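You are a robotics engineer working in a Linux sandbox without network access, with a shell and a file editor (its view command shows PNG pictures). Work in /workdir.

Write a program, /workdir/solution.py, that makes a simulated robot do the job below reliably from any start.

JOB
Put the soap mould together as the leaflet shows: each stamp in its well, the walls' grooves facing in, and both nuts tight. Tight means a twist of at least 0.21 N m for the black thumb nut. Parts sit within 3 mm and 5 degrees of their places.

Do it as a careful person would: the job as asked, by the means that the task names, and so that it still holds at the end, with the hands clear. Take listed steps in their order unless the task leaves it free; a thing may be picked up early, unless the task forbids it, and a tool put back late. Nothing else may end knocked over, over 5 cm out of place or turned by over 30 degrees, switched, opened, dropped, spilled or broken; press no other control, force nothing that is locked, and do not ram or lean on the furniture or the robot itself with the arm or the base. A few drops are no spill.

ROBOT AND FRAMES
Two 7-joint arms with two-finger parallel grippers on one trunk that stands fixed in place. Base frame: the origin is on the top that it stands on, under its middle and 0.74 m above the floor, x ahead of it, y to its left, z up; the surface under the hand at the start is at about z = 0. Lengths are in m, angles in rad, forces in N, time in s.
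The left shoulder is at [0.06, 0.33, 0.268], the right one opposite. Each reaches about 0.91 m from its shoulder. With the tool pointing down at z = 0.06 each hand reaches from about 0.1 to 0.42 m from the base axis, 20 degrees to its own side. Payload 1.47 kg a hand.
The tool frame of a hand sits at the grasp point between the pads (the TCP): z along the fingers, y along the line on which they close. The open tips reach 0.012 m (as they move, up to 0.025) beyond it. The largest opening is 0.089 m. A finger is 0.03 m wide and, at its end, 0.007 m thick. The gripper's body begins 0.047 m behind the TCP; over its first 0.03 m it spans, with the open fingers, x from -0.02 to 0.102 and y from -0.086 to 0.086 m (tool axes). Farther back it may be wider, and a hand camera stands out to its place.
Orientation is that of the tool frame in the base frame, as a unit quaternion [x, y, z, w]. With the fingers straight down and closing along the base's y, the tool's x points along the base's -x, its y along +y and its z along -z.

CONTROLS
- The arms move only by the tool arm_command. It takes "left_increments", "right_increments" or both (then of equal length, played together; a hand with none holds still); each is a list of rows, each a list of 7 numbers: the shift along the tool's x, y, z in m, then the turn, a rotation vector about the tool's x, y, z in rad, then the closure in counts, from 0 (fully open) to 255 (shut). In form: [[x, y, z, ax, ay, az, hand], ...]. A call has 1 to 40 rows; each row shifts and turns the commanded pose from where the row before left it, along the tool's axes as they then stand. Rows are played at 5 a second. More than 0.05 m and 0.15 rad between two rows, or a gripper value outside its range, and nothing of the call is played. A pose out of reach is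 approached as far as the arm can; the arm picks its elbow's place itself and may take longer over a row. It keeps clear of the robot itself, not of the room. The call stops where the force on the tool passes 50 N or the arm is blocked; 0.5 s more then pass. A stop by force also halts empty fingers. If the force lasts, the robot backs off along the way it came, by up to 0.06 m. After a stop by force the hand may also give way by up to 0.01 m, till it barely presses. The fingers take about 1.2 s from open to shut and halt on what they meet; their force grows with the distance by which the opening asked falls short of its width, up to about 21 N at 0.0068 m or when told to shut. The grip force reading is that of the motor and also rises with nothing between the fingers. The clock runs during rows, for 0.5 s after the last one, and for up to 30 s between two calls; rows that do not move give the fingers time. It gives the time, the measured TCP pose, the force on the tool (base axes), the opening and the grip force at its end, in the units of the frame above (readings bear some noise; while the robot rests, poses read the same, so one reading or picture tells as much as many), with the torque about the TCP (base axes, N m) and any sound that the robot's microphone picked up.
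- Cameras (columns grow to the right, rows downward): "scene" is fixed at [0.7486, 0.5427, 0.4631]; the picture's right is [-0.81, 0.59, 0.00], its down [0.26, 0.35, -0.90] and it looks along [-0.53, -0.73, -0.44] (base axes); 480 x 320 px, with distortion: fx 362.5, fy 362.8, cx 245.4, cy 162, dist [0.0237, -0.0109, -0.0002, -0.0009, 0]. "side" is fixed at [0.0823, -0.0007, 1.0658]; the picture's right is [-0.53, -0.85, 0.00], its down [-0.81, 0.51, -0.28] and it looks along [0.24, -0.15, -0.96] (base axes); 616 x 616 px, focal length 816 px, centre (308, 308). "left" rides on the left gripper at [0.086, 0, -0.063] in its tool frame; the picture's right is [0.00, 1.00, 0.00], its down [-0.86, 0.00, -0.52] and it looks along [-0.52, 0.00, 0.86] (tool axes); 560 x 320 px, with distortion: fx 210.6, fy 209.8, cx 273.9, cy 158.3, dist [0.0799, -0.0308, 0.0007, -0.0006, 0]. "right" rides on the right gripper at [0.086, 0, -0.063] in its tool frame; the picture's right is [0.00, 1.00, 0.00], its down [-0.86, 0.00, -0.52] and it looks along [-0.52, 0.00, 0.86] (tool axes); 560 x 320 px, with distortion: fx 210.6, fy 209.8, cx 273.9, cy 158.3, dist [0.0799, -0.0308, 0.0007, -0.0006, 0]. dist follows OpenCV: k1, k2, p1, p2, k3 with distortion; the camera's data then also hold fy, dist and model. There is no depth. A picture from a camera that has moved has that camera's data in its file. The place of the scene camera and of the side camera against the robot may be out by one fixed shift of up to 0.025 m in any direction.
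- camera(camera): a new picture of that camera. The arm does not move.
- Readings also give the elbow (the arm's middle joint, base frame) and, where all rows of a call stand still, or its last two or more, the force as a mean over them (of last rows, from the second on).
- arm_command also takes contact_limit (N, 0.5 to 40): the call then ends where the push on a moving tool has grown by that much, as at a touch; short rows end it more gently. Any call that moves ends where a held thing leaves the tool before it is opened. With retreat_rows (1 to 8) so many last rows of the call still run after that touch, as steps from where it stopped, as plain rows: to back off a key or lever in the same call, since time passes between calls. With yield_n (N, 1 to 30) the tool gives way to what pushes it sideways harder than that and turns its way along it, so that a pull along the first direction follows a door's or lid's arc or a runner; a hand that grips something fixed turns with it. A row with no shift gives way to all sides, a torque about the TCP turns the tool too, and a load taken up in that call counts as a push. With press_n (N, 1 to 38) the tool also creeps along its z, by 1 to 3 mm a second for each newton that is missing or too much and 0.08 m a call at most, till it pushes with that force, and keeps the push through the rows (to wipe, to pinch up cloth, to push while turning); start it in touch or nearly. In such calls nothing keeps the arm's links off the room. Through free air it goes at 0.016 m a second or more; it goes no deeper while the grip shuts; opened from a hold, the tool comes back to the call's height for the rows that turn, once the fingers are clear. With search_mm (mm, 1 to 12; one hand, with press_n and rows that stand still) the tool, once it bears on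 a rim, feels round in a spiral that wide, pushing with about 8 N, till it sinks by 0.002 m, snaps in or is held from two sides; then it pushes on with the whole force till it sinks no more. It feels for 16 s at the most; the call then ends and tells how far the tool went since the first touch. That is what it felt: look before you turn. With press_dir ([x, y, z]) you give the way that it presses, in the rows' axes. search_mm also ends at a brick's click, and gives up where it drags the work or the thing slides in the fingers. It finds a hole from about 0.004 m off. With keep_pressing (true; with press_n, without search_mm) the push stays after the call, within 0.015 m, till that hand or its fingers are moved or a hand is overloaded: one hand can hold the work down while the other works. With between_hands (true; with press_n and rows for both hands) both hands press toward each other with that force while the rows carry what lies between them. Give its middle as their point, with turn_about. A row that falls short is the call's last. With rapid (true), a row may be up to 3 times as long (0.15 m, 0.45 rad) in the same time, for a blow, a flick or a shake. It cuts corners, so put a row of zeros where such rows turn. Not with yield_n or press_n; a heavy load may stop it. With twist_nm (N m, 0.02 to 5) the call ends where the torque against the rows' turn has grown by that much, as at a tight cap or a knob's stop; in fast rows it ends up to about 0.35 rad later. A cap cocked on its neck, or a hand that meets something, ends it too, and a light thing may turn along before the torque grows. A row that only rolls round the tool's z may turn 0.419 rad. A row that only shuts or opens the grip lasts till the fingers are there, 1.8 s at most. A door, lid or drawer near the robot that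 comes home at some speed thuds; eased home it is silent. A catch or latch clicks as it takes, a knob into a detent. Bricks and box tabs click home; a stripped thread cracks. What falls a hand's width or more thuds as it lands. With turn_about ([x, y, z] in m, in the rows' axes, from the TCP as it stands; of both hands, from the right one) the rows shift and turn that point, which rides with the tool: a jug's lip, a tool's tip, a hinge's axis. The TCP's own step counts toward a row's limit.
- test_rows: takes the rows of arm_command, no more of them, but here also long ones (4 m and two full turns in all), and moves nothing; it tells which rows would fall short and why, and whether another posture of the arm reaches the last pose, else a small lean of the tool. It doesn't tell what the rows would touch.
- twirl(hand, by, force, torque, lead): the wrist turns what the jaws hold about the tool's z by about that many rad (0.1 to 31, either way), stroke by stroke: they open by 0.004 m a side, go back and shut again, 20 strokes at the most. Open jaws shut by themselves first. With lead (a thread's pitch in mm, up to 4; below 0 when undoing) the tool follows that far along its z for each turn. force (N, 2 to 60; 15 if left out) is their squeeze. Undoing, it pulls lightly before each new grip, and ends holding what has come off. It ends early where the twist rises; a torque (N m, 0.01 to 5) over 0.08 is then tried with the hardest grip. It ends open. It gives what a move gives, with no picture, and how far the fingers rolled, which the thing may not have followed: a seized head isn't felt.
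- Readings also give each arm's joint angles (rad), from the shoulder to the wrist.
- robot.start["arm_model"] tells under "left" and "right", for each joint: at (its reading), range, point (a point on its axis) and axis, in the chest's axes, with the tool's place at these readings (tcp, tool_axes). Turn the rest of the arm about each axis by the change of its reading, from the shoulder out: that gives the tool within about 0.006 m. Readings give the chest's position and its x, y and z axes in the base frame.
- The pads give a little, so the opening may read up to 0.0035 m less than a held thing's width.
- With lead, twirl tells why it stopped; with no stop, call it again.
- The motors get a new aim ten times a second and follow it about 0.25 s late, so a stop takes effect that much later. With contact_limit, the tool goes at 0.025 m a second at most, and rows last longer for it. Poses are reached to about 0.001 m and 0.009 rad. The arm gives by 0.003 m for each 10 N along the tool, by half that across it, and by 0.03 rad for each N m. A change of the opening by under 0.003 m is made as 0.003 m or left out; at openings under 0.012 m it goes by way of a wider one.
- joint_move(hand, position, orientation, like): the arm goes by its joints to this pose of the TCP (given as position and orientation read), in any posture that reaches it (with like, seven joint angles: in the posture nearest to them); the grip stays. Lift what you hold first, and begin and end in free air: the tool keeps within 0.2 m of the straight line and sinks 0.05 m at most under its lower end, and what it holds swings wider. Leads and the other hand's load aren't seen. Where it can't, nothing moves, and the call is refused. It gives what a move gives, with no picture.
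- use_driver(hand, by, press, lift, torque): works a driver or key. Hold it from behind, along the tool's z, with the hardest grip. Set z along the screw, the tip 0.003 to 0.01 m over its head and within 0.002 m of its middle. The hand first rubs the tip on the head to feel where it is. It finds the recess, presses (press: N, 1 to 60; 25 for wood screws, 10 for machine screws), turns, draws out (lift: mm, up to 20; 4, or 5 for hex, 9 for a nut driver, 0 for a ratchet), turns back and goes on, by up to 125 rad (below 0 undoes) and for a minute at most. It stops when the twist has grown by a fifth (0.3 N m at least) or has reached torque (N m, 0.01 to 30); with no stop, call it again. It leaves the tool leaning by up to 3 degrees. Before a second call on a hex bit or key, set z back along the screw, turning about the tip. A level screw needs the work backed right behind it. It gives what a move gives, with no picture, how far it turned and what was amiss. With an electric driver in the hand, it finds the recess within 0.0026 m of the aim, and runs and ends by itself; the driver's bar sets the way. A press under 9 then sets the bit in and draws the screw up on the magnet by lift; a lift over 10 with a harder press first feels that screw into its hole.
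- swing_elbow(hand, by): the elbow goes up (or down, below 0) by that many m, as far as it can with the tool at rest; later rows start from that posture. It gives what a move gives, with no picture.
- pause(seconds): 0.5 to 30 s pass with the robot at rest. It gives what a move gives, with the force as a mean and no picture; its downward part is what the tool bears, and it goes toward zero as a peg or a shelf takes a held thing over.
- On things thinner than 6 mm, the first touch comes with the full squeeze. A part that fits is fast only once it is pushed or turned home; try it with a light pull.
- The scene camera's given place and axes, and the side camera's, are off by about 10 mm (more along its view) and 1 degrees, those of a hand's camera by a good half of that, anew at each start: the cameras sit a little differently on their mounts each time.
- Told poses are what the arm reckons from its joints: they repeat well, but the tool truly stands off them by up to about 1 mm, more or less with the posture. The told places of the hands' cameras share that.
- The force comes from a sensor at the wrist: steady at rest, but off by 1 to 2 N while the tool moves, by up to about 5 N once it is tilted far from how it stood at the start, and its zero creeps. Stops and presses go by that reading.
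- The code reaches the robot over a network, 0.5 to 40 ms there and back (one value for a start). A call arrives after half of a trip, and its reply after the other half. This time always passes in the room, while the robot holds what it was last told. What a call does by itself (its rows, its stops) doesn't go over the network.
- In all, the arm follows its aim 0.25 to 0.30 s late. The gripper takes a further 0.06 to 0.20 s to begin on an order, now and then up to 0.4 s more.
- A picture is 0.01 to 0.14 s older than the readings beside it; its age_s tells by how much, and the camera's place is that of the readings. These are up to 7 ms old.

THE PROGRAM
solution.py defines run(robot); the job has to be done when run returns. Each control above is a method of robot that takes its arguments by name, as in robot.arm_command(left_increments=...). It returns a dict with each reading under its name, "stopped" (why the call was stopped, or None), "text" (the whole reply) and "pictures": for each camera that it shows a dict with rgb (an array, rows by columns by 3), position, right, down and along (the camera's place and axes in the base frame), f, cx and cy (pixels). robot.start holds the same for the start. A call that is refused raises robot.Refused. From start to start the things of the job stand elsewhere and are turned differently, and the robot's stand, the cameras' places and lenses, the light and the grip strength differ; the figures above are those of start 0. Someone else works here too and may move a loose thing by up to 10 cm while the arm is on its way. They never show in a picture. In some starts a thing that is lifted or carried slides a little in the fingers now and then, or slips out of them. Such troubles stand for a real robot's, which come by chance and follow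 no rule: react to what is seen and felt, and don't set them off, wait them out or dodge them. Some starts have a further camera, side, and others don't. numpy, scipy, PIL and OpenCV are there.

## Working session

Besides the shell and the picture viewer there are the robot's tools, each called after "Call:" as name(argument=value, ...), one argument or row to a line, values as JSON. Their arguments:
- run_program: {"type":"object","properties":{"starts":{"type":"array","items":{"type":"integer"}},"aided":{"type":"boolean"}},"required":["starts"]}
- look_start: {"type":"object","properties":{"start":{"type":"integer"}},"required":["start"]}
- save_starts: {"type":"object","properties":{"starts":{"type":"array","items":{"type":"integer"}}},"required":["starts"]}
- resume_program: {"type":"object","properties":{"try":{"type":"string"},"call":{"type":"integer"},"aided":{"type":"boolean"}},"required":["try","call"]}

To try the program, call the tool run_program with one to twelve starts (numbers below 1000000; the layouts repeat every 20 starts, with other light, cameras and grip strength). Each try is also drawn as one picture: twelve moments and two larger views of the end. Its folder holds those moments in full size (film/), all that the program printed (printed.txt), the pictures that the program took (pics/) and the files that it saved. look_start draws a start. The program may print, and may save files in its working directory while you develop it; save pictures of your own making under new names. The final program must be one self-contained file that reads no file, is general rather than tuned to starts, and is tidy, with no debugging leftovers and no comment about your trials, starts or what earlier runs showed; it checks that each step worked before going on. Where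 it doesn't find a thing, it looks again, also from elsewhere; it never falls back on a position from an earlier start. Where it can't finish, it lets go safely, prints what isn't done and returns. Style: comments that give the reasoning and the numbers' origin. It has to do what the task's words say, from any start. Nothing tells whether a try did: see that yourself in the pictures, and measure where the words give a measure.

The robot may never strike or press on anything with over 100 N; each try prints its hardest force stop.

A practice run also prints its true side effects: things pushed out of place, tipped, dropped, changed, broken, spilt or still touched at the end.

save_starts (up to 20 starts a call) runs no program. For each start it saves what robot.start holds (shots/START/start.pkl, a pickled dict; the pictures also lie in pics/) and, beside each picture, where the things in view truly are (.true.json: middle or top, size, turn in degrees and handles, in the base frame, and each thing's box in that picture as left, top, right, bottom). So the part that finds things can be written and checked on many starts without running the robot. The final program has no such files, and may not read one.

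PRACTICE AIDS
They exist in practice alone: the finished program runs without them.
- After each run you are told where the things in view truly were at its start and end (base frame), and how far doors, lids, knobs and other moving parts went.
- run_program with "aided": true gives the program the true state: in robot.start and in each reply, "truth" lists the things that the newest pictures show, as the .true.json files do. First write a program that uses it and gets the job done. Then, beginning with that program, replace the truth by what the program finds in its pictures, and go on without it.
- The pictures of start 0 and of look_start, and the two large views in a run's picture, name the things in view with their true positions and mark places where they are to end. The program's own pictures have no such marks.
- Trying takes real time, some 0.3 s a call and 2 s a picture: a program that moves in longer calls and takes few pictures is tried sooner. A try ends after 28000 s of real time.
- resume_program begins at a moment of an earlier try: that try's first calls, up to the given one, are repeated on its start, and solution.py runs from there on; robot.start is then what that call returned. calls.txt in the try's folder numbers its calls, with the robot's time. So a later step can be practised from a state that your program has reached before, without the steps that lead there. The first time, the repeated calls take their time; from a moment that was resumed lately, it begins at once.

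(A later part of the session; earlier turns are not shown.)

View /workdir/v/a.png

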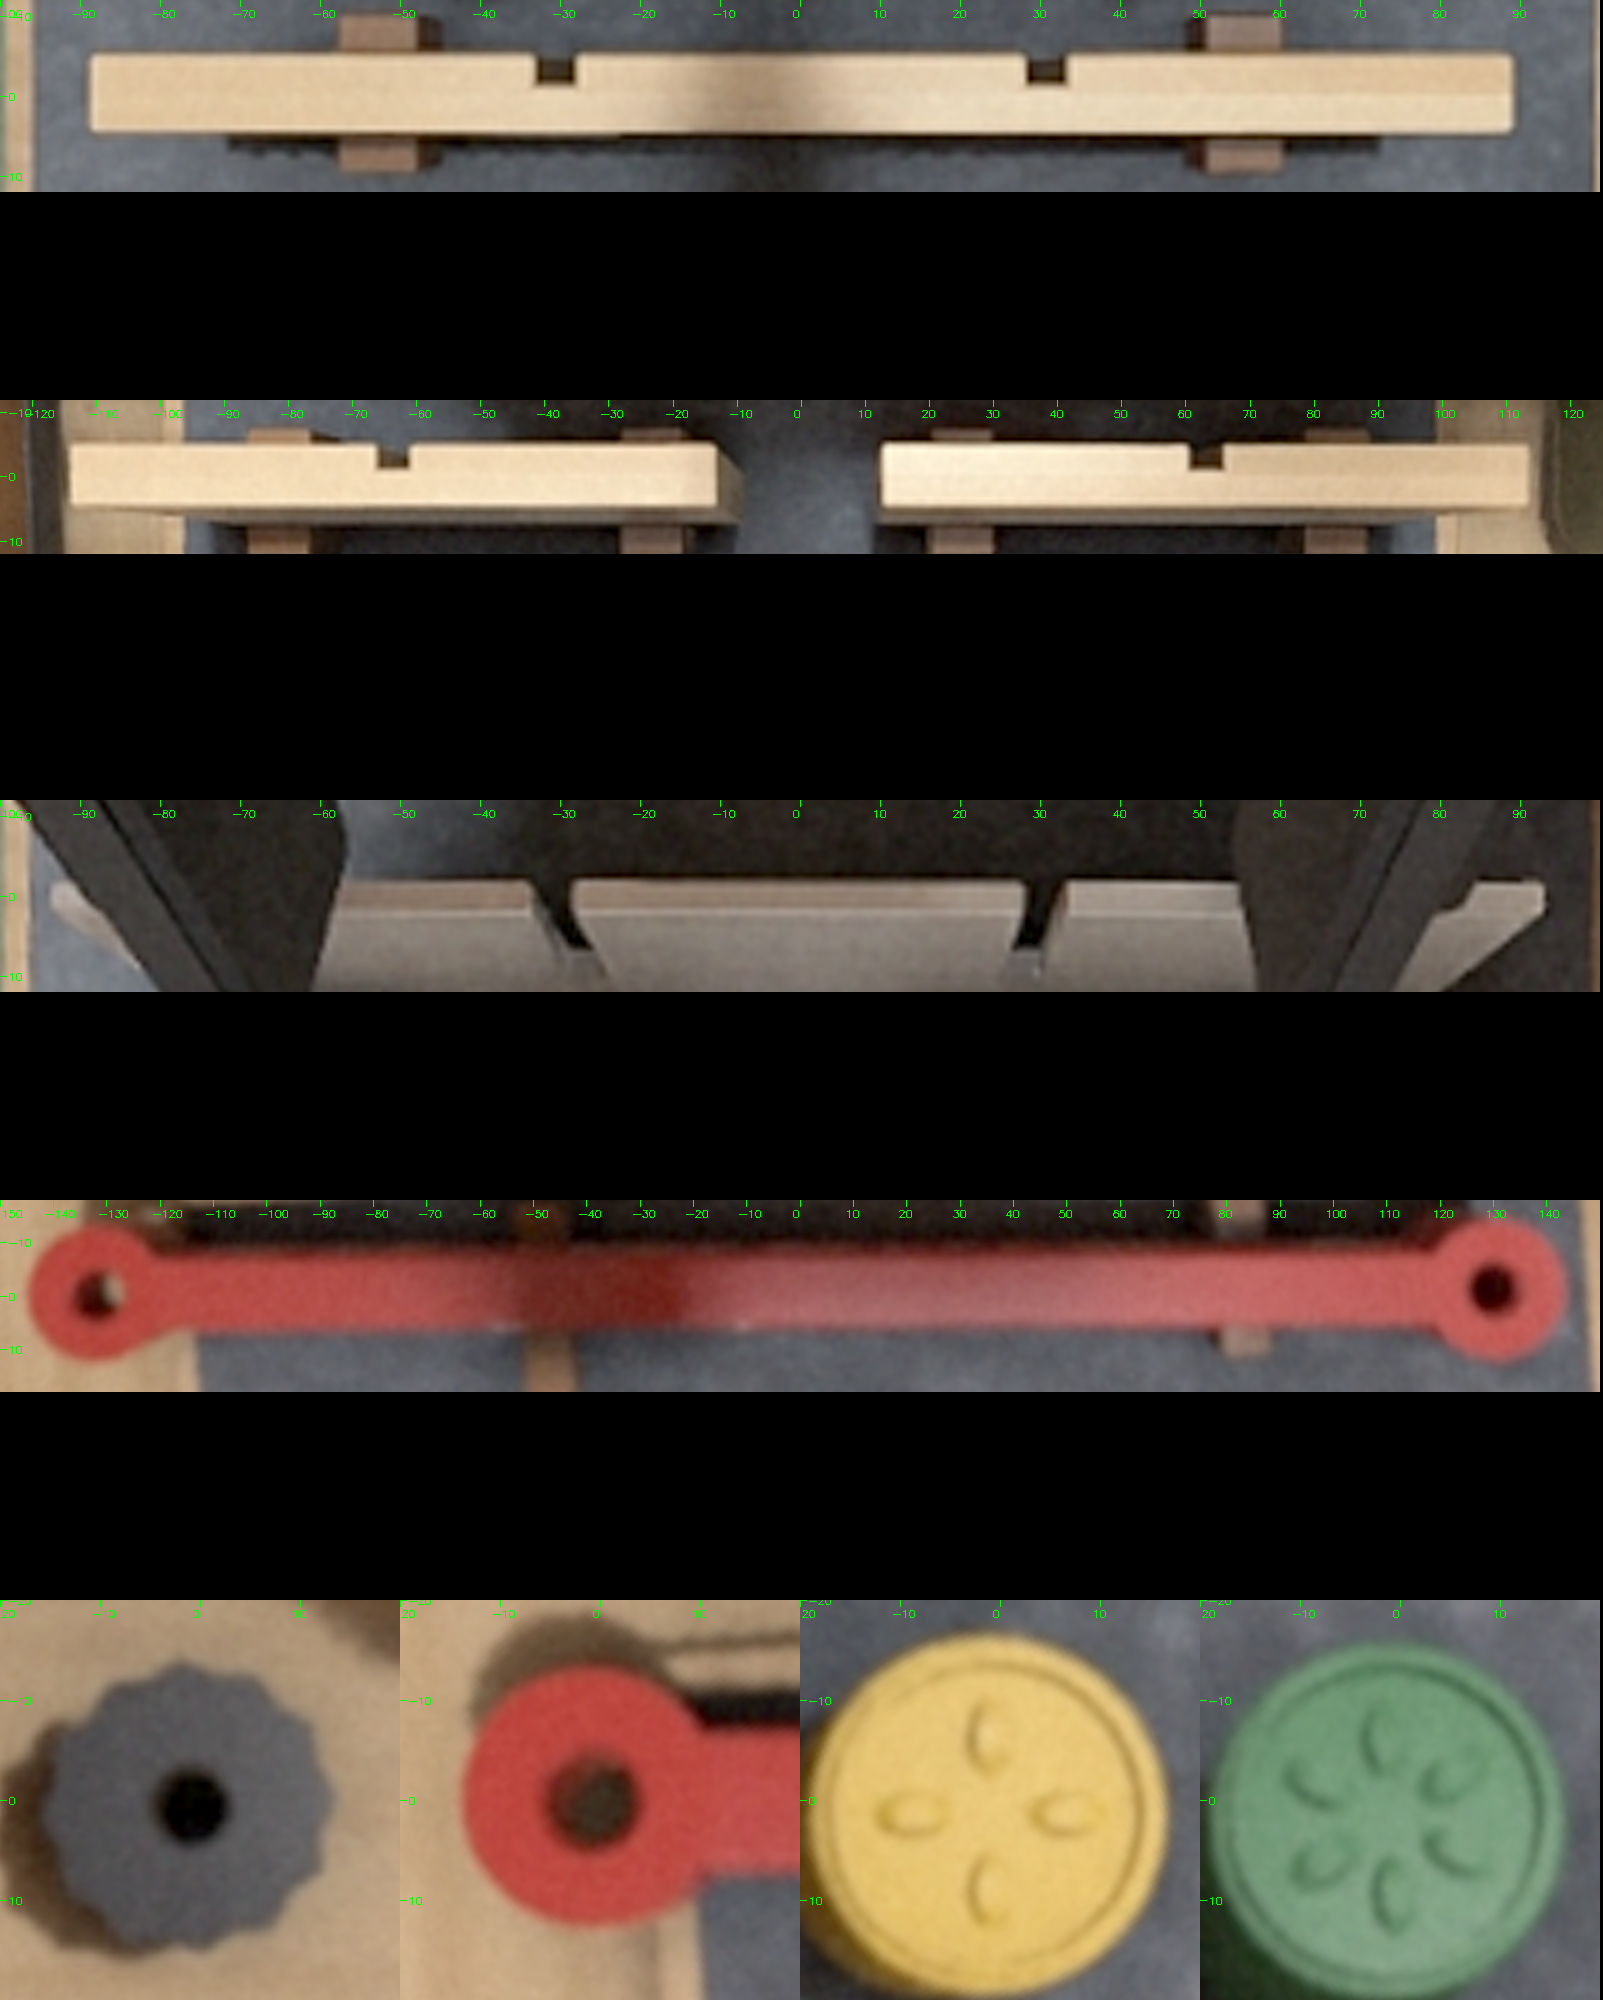

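View /workdir/v/b.png

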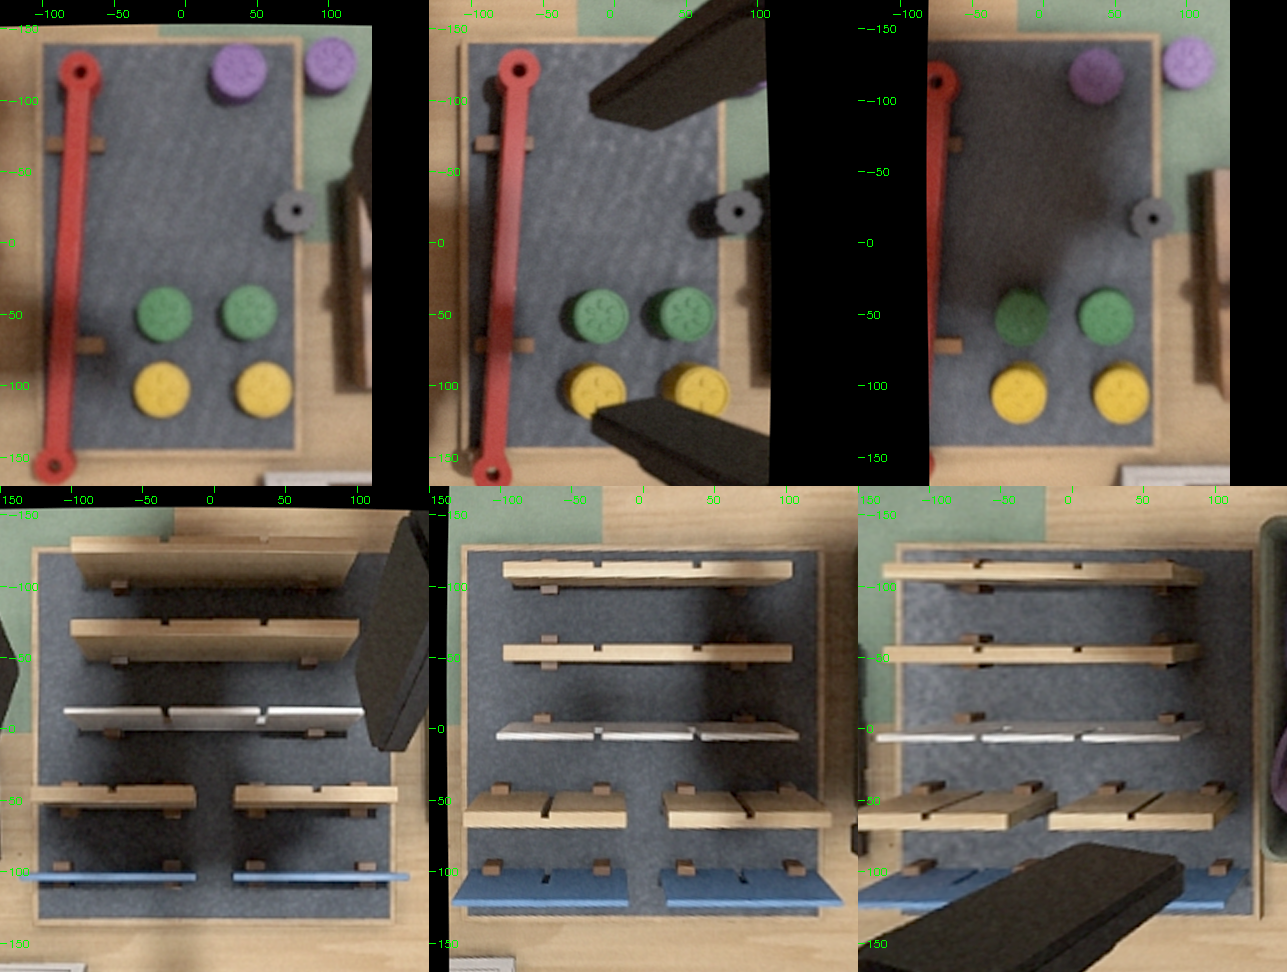

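```bash
cd /workdir && ls -la && cat build.sh && wc -l src/*.py
```

```text
total 164
drwxr-xr-x  9 agent agent  4096 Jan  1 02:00 .
drwxr-xr-x 22 root  root   4096 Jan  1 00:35 ..
drwxr-xr-x  2 agent agent  4096 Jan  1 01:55 __pycache__
-rw-r--r--  1 agent agent   653 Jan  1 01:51 an.py
-rw-r--r--  1 agent agent  1430 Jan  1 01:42 ba0.py
-rw-r--r--  1 agent agent    36 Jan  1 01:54 build.sh
-rw-r--r--  1 agent agent   176 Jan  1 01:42 cal0_left.npy
-rw-r--r--  1 agent agent   805 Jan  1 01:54 dev.py
-rw-r--r--  1 agent agent  4212 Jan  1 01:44 geo.py
-rw-r--r--  1 agent agent 13577 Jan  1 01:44 geo0.pkl
-rw-r--r--  1 agent agent   928 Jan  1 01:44 he.py
-rw-r--r--  1 agent agent  1638 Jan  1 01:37 lib0.py
-rw-r--r--  1 agent agent 22078 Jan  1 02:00 main.py
-rw-r--r--  1 agent agent   782 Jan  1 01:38 mont.py
-rw-r--r--  1 agent agent   457 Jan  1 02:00 mount0.pkl
-rw-r--r--  1 agent agent  2289 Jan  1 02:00 off.py
-rw-r--r--  1 agent agent  1007 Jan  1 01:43 orth0.py
-rw-r--r--  1 agent agent  1108 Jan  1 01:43 orth1.py
drwxr-xr-x  2 agent agent  4096 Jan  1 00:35 pics
drwxr-xr-x 10 agent agent  4096 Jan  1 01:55 runs
drwxr-xr-x 22 agent agent  4096 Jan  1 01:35 shots
-rw-r--r--  1 agent agent  2340 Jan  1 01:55 solution.py
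drwxr-xr-x  2 agent agent  4096 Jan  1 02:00 src
drwxr-xr-x  3 agent agent  4096 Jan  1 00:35 start0
-rw-r--r--  1 agent agent  1273 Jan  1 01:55 survey_exp.py
-rw-r--r--  1 agent agent   699 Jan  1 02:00 t1.py
-rw-r--r--  1 agent agent  1672 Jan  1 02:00 t2.py
-rw-r--r--  1 agent agent  1639 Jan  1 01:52 tri.py
-rw-r--r--  1 agent agent   690 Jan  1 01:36 truth.py
drwxr-xr-x  2 agent agent  4096 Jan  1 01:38 v
-rw-r--r--  1 agent agent  3211 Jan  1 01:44 vlib.py
cd /workdir; cat src/*.py > main.py
   59 src/10_head.py
  119 src/15_shapes.py
  198 src/20_view.py
   21 src/30_find.py
   84 src/50_hand.py
  481 total
```

```bash
cd /workdir && cat src/10_head.py src/15_shapes.py src/20_view.py
```

```text
"""Puts the soap mould together in the leaflet's order."""
import cv2
import numpy as np
from scipy.spatial.transform import Rotation

MM = 0.001
DEG = np.pi / 180
EX, EY, EZ = np.eye(3)


# --------------------------------------------------------------------------------------
# Poses are 4 x 4 matrices; lengths are in m.
# --------------------------------------------------------------------------------------

def shift(x=0.0, y=0.0, z=0.0):
    pose = np.eye(4)
    pose[:3, 3] = x, y, z
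    return pose


def turn(axis, angle=1.0):
    pose = np.eye(4)
    pose[:3, :3] = Rotation.from_rotvec(np.asarray(axis, float) * angle).as_matrix()
    return pose


def step(six):
    """The pose that a shift and a rotation vector describe, as in a row of arm_command."""
    return shift(*six[:3]) @ turn(six[3:6])


def six_of(pose):
    return np.r_[pose[:3, 3], Rotation.from_matrix(pose[:3, :3]).as_rotvec()]


def inv(pose):
    return np.linalg.inv(pose)


def apply(pose, points):
    return np.asarray(points, float) @ pose[:3, :3].T + pose[:3, 3]


def unit(vectors):
    return vectors / np.maximum(np.linalg.norm(vectors, axis=-1, keepdims=True), 1e-12)


def yaw_of(pose):
    return np.arctan2(pose[1, 0], pose[0, 0])


def wrap(angle):
    return (angle + np.pi) % (2 * np.pi) - np.pi


def pointing_down(position, yaw):
    """A tool pose with the fingers down and the camera's side (the tool's x) towards yaw."""
    return shift(*position) @ turn(EZ, yaw) @ turn(EX, np.pi)


# --------------------------------------------------------------------------------------
# Shapes
# --------------------------------------------------------------------------------------

class Box:
    def __init__(self, pose, half):
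        self.pose, self.half = pose, np.asarray(half, float)

    @staticmethod
    def between(x, y, z):
        """A box from its ranges in mm."""
        ends = np.array([x, y, z], float) * MM
        return Box(shift(*ends.mean(1)), abs(ends[:, 1] - ends[:, 0]) / 2)

    def moved(self, pose):
        return Box(pose @ self.pose, self.half)

    def grown(self, margin):
        return Box(self.pose, self.half + margin)

    def corners(self):
        return apply(self.pose, (np.array(list(np.ndindex(2, 2, 2))) * 2 - 1) * self.half)

    def hides(self, points, eye):
        to_box = inv(self.pose)
        start = apply(to_box, points)
        ray = apply(to_box, eye) - start + 1e-9
        first, second = (-self.half - start) / ray, (self.half - start) / ray
        enter, leave = np.minimum(first, second).max(1), np.maximum(first, second).min(1)
        return (leave > np.maximum(enter, 0)) & (enter < 1)


class Shape:
    """Edges to look for in pictures, and boxes that stand for the solid."""

    def __init__(self, spacing):
        self.spacing, self.rows, self.boxes, self.screens = spacing * MM, np.zeros((0, 13)), [], []

    def add(self, points, tangents, first, second, weight):
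        """Edge points (mm) with the normals of the two faces that meet there."""
        columns = np.broadcast_arrays(np.asarray(points) * MM, unit(np.asarray(tangents, float)), first, second)
        self.rows = np.r_[self.rows, np.c_[np.hstack(columns), np.full(len(points), weight)]]

    def line(self, a, b, first=EZ, second=EZ, weight=1.0):
        a, b = np.array(a, float), np.array(b, float)
        count = max(1, int(np.linalg.norm(b - a) * MM / self.spacing))
        self.add(a + (b - a) * ((np.arange(count) + 0.5) / count)[:, None], b - a, first, second, weight)

    def polygon(self, corners, z, weight=1.0):
        for a, b in zip(corners, corners[1:] + corners[:1]):
            self.line([*a, z], [*b, z], weight=weight)

    def circle(self, centre, radius, face=EZ, outer=False, weight=1.0, arc=(0, 360)):
        count = int(radius * MM * (arc[1] - arc[0]) * DEG / self.spacing)
        angles = (arc[0] + (arc[1] - arc[0]) * (np.arange(count) + 0.5) / count) * DEG
        out = np.c_[np.cos(angles), np.sin(angles), np.zeros(count)]
        self.add(np.array(centre) + radius * out, np.cross(EZ, out), face, out if outer else face, weight)

    def visible_edges(self, eye):
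        points, tangents, first, second, weights = np.split(self.rows, [3, 6, 9, 12], axis=1)
        sight = unit(eye - points)
        keep = np.maximum((sight * first).sum(1), (sight * second).sum(1)) > 0.05
        for box in self.screens:
            keep[keep] = ~box.hides(points[keep] + 1.5 * MM * sight[keep], eye)
        return points[keep], tangents[keep], weights[keep, 0]

    def outline(self, z):
        """The level edges at a height."""
        keep = (abs(self.rows[:, 2] - z) < 0.1 * MM) & (abs(self.rows[:, 5]) < 0.1)
        return self.rows[keep, :3], self.rows[keep, 3:6], self.rows[keep, 12]


# All sizes are in mm, measured in close-up pictures. The base's frame lies in the middle of its
# top face, with x along it.
BASE_TOP = 31 * MM
WELL_X, WELL_Y, WELL_DEPTH = 62, 27, 4
POST_TOP, STUD_X, COLLAR_TOP, STUD_TOP = 38, 132, 40.5, 61


def base_shape():
    shape = Shape(3)
    shape.polygon([(-148, -76), (148, -76), (148, 76), (-148, 76)], 0)
    for a in (-1, 1):
        for x in (-WELL_X, 0, WELL_X):
            # A well's rim blurs into the edge of its floor, so it counts for little.
            shape.circle([x, a * WELL_Y, 0], 19, weight=0.3)
        shape.circle([a * STUD_X, 0, COLLAR_TOP], 9, weight=1.5)
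        shape.screens += [Box.between([a * 123, a * 141], [-9, 9], [0, COLLAR_TOP - 1]),
                          Box.between([a * 128, a * 136], [-4, 4], [0, STUD_TOP])]
        for b in (-1, 1):
            peg = [(83.1, 44.1), (90.1, 44.1), (90.1, 51.1), (83.1, 51.1)]
            angle = [(90.6, 51.6), (101.6, 51.6), (101.6, 41.2), (105.6, 41.2),
                     (105.6, 66.6), (80.2, 66.6), (80.2, 62.6), (90.6, 62.6)]
            for corners in (peg, angle):
                shape.polygon([(a * x, b * y) for x, y in corners], POST_TOP)
            shape.screens.append(Box.between([a * 79.5, a * 106], [b * 40.5, b * 67], [0, POST_TOP - 0.5]))
    shape.boxes = shape.screens + [Box.between([-148, 148], [-76, 76], [-BASE_TOP / MM, 0])]
    return shape


BASE = base_shape()


def tip_reach(opening):
    """How far the tips reach beyond the TCP; they swing back as the jaws open (felt on the table)."""
    return np.interp(opening, [0.010, 0.037, 0.054, 0.072, 0.089], [0.025, 0.0242, 0.022, 0.018, 0.012])


def finger_boxes(opening):
    half, tip = max(opening, 0) / 2 / MM, tip_reach(opening) / MM
    boxes = []
    for side in (-1, 1):
        boxes += [Box.between([-15.5, 15.5], [side * half, side * (half + 7)], [tip - 16, tip]),
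                  Box.between([-15.5, 15.5], [side * half, side * (half + 12)], [tip - 45, tip - 16]),
                  Box.between([-15.5, 15.5], [side * half, side * (half + 20)], [tip - 62, tip - 45]),
                  Box.between([-15.5, 15.5], [side * (half + 5), side * (half + 42)], [tip - 85, tip - 58])]
    return boxes


# --------------------------------------------------------------------------------------
# Pictures and edge fits
# --------------------------------------------------------------------------------------

class View:
    """A picture of a hand camera. Its pose follows that hand's calibration."""

    def __init__(self, picture, hand):
        self.hand, self.opening = hand, hand.opening
        axes = np.array([picture["right"], picture["down"], picture["along"]], float).T
        self.told = shift(*picture["position"])
        self.told[:3, :3] = Rotation.from_matrix(axes).as_matrix()
        self.tool = self.told @ inv(CAMERA_IN_TOOL)
        self.focal = np.array([picture["f"], picture.get("fy", picture["f"])], float)
        self.centre = np.array([picture["cx"], picture["cy"]], float)
        self.dist = np.array(picture.get("dist", np.zeros(5)), float)
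        self.rgb = cv2.GaussianBlur(np.asarray(picture["rgb"], np.float32), (0, 0), 0.6)

    @property
    def pose(self):
        return self.told @ self.hand.mount

    def pixels(self, local):
        """Pixels of points given in the camera's frame."""
        depth = np.maximum(local[..., 2], 1e-3)
        x, y = local[..., 0] / depth, local[..., 1] / depth
        k1, k2, p1, p2, k3 = self.dist
        r2 = np.minimum(x * x + y * y, 2.6)     # past the corners the polynomial folds back
        gain = 1 + r2 * (k1 + r2 * (k2 + r2 * k3))
        bent = [x * gain + 2 * p1 * x * y + p2 * (r2 + 2 * x * x),
                y * gain + p1 * (r2 + 2 * y * y) + 2 * p2 * x * y]
        return np.stack(bent, -1) * self.focal + self.centre

    def project(self, points):
        return self.pixels(apply(inv(self.pose), points))

    def inside(self, pixels, border=3):
        size = np.array(self.rgb.shape[1::-1])
        return ((pixels >= border) & (pixels <= size - 1 - border)).all(-1)

    def sample(self, pixels, image=None):
        pixels = pixels.astype(np.float32)
        return cv2.remap(self.rgb if image is None else image, pixels[..., 0], pixels[..., 1],
                         cv2.INTER_LINEAR, borderMode=cv2.BORDER_REPLICATE)

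    def fingers(self):
        """A mask of what the hand's own fingers cover."""
        mask = np.zeros(self.rgb.shape[:2], np.uint8)
        to_camera = inv(CAMERA_IN_TOOL @ self.hand.mount)
        for box in finger_boxes(self.opening):
            corners = self.pixels(apply(to_camera, box.grown(0.7 * MM).corners()))
            cv2.fillConvexPoly(mask, cv2.convexHull(np.int32(corners.round())), 1)
        return mask

    def from_above(self, grid):
        """The picture as it falls on a grid of points, and where it shows them."""
        pixels = self.project(grid)
        return self.sample(pixels), self.inside(pixels) & (self.sample(pixels, self.fingers()) == 0)

    def edge_offsets(self, pixels, normals, reach):
        """For each pixel, how far along its normal the best edge lies, and how strong that is."""
        steps = np.arange(-reach - 1.0, reach + 1.01, 0.5)
        line = pixels[:, None] + steps[:, None] * normals[:, None]
        along = normals[:, None, ::-1] * [1, -1]
        profile = sum(self.sample(line + k * along) for k in (-1, 0, 1)) / 3
        slope = np.linalg.norm(profile[:, 2:] - profile[:, :-2], axis=2)
        before, here, after = slope[:, :-2], slope[:, 1:-1], slope[:, 2:]
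        steps = steps[2:-2]
        nearness = np.exp(-(steps / reach) ** 2)
        merit = np.sqrt(here) * nearness * ((here >= before) & (here > after))
        best = np.arange(len(pixels)), merit.argmax(1)
        curve = np.minimum(before[best] - 2 * here[best] + after[best], -1e-6)
        offsets = steps[best[1]] + np.clip(0.25 * (before[best] - after[best]) / curve, -0.25, 0.25)
        # Grain and contrast both grow with the root of the brightness, so shade does not matter.
        strength = here[best] / np.sqrt(profile.mean((1, 2)) + 10) * (merit[best] > 0)
        return offsets, strength


class Fit:
    """A pose found in pictures: 'support' is the share of the expected edges that are there."""

    def __init__(self, pose, support, count):
        self.pose, self.support, self.count = pose, support, count


def edge_terms(view, shape, pose, reach, others=()):
    """Compares a shape's visible edges with a picture.

    Gives the edge points, their offsets in pixels, their weights, the edges' strengths, and how
    the offsets change as the points shift in the shape's frame.
    """
    to_camera = inv(view.pose) @ pose
    eye = inv(to_camera)[:3, 3]
    points, tangents, weights = shape.visible_edges(eye)
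    local = apply(to_camera, points)
    pixels = view.pixels(local)
    keep = view.inside(pixels, reach + 2) & (local[:, 2] > 0.02)
    keep[keep] = view.sample(pixels[None, keep], view.fingers())[0] == 0 if keep.any() else False
    for box in others:
        keep[keep] = ~box.hides(apply(pose, points[keep]), view.pose[:3, 3])
    points, tangents, weights, local, pixels = (a[keep] for a in (points, tangents, weights, local, pixels))
    if not len(points):
        return points, weights, weights, weights, points
    rates = np.stack([view.pixels(local + 1e-5 * to_camera[:3, k]) - pixels for k in range(3)], -1) / 1e-5
    running = np.einsum("nij,nj->ni", rates, tangents)
    normals = unit(running)[:, ::-1] * [1, -1]
    offsets, strength = view.edge_offsets(pixels, normals, reach)
    # Points that crowd into one pixel tell no more than one would.
    weights = weights * np.minimum(1, np.linalg.norm(running, axis=1) * shape.spacing / 2)
    return points, offsets, weights, strength, np.einsum("ni,nij->nj", normals, rates)


def fit(views, shape, start, spread, reaches=(5, 3.5, 2.5, 2, 1.5), others=(), mount_of=None):
    """Draws a shape onto its edges in the views, by Gauss-Newton steps with a shrinking search.

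    'spread' tells how far the pose may be from 'start' along and about the shape's axes. With
    'mount_of', that hand's camera mount is fitted as well.
    """
    mount_spread = [8 * MM] * 3 + [1 * DEG] * 3     # "a good half" of 10 mm and 1 degree
    stiffness = 1 / np.r_[np.maximum(spread, 1e-7), mount_spread] ** 2
    pose, support, count = start, 0.0, 0.0
    for reach in reaches:
        rates, offsets, weights, strengths = [], [], [], []
        for view in views:
            points, offset, weight, strength, rate = edge_terms(view, shape, pose, reach, others)
            to_camera = inv(view.pose) @ pose
            seen_rate = rate @ to_camera[:3, :3].T * (view.hand is mount_of)
            rates.append(np.c_[rate, np.cross(points, rate),
                               -seen_rate, -np.cross(apply(to_camera, points), seen_rate)])
            offsets.append(offset), weights.append(weight), strengths.append(strength)
        rates, offsets, weights, strengths = map(np.concatenate, (rates, offsets, weights, strengths))
        count = weights.sum()
        if count < 5:
            return Fit(start, 0.0, count)
        trust = strengths ** 2 / (strengths ** 2 + 0.4 ** 2)
        away = np.r_[six_of(inv(start) @ pose), six_of(mount_of.mount) if mount_of else np.zeros(6)]
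        change = np.zeros(12)
        for _ in range(6):
            left = offsets - rates @ change
            weight = weights * trust / (1 + (left / (0.3 * reach)) ** 2)
            change = np.linalg.solve((rates.T * weight) @ rates + np.diag(stiffness),
                                     (rates.T * weight) @ offsets - stiffness * away)
        pose = pose @ step(change[:6])
        if mount_of:
            mount_of.mount = mount_of.mount @ step(change[6:])
        support = (weights * trust * np.exp(-(left / 0.9) ** 2)).sum() / count
    return Fit(pose, support, count)


class Plan:
    """Several views laid over one level plane, as a map with x down its rows and y along them."""

    def __init__(self, views, area, height, pitch=1.5 * MM):
        self.origin, self.pitch = np.array([area[0], area[2], height]), pitch
        x, y = np.meshgrid(np.arange(area[0], area[1], pitch), np.arange(area[2], area[3], pitch), indexing="ij")
        grid = np.stack([x, y, np.full_like(x, height)], -1)
        self.images, self.seen = map(np.array, zip(*(view.from_above(grid) for view in views)))

    def point(self, row, column):
        return self.origin + self.pitch * np.array([row, column, 0])

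    def mean(self, maps):
        return (np.array(maps) * self.seen).sum(0) / np.maximum(self.seen.sum(0), 1)

    def edges(self):
        """Edge directions as doubled angles, so that clutter and edges of other heights cancel."""
        along, across = [], []
        for image in np.sqrt(self.images + 10):
            gx, gy = cv2.Sobel(image, -1, 0, 1) / 8, cv2.Sobel(image, -1, 1, 0) / 8
            xx, yy, xy = (gx * gx).sum(2), (gy * gy).sum(2), (gx * gy).sum(2)
            scale = xx + yy + 0.2 ** 2
            along.append((xx - yy) / scale), across.append(2 * xy / scale)
        return np.float32(np.dstack([self.mean(along), self.mean(across)]))

    def match(self, outline, yaws):
        """For each place, how well the outline (points, tangents, weights) fits, and at which yaw."""
        points, tangents, weights = outline
        edges = self.edges()
        half = int(np.hypot(*points[:, :2].T).max() / self.pitch) + 2
        padded = cv2.copyMakeBorder(edges, half, half, half, half, cv2.BORDER_CONSTANT)
        best, best_yaw = np.full(edges.shape[:2], -1.0), np.zeros(edges.shape[:2])
        for yaw in yaws:
            cells = np.int32(np.round(apply(turn(EZ, yaw), points)[:, :2] / self.pitch)) + half
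            doubled = 2 * (np.arctan2(tangents[:, 1], tangents[:, 0]) + yaw)
            template = np.zeros((2 * half + 1, 2 * half + 1, 2), np.float32)
            np.add.at(template, tuple(cells.T), -np.c_[np.cos(doubled), np.sin(doubled)] * weights[:, None])
            score = cv2.matchTemplate(padded, template, cv2.TM_CCORR) / weights[weights > 0].sum()
            best_yaw[score > best] = yaw
            best = np.maximum(best, score)
        return best, best_yaw

    def peaks(self, score, least, most, apart=8 * MM):
        size = 2 * int(apart / self.pitch) + 1
        top = cv2.dilate(score, np.ones((size, size), np.uint8))
        cells = np.argwhere((score >= top) & (score > least))
        return [tuple(cell) for cell in cells[np.argsort(-score[tuple(cells.T)])][:most]]
```

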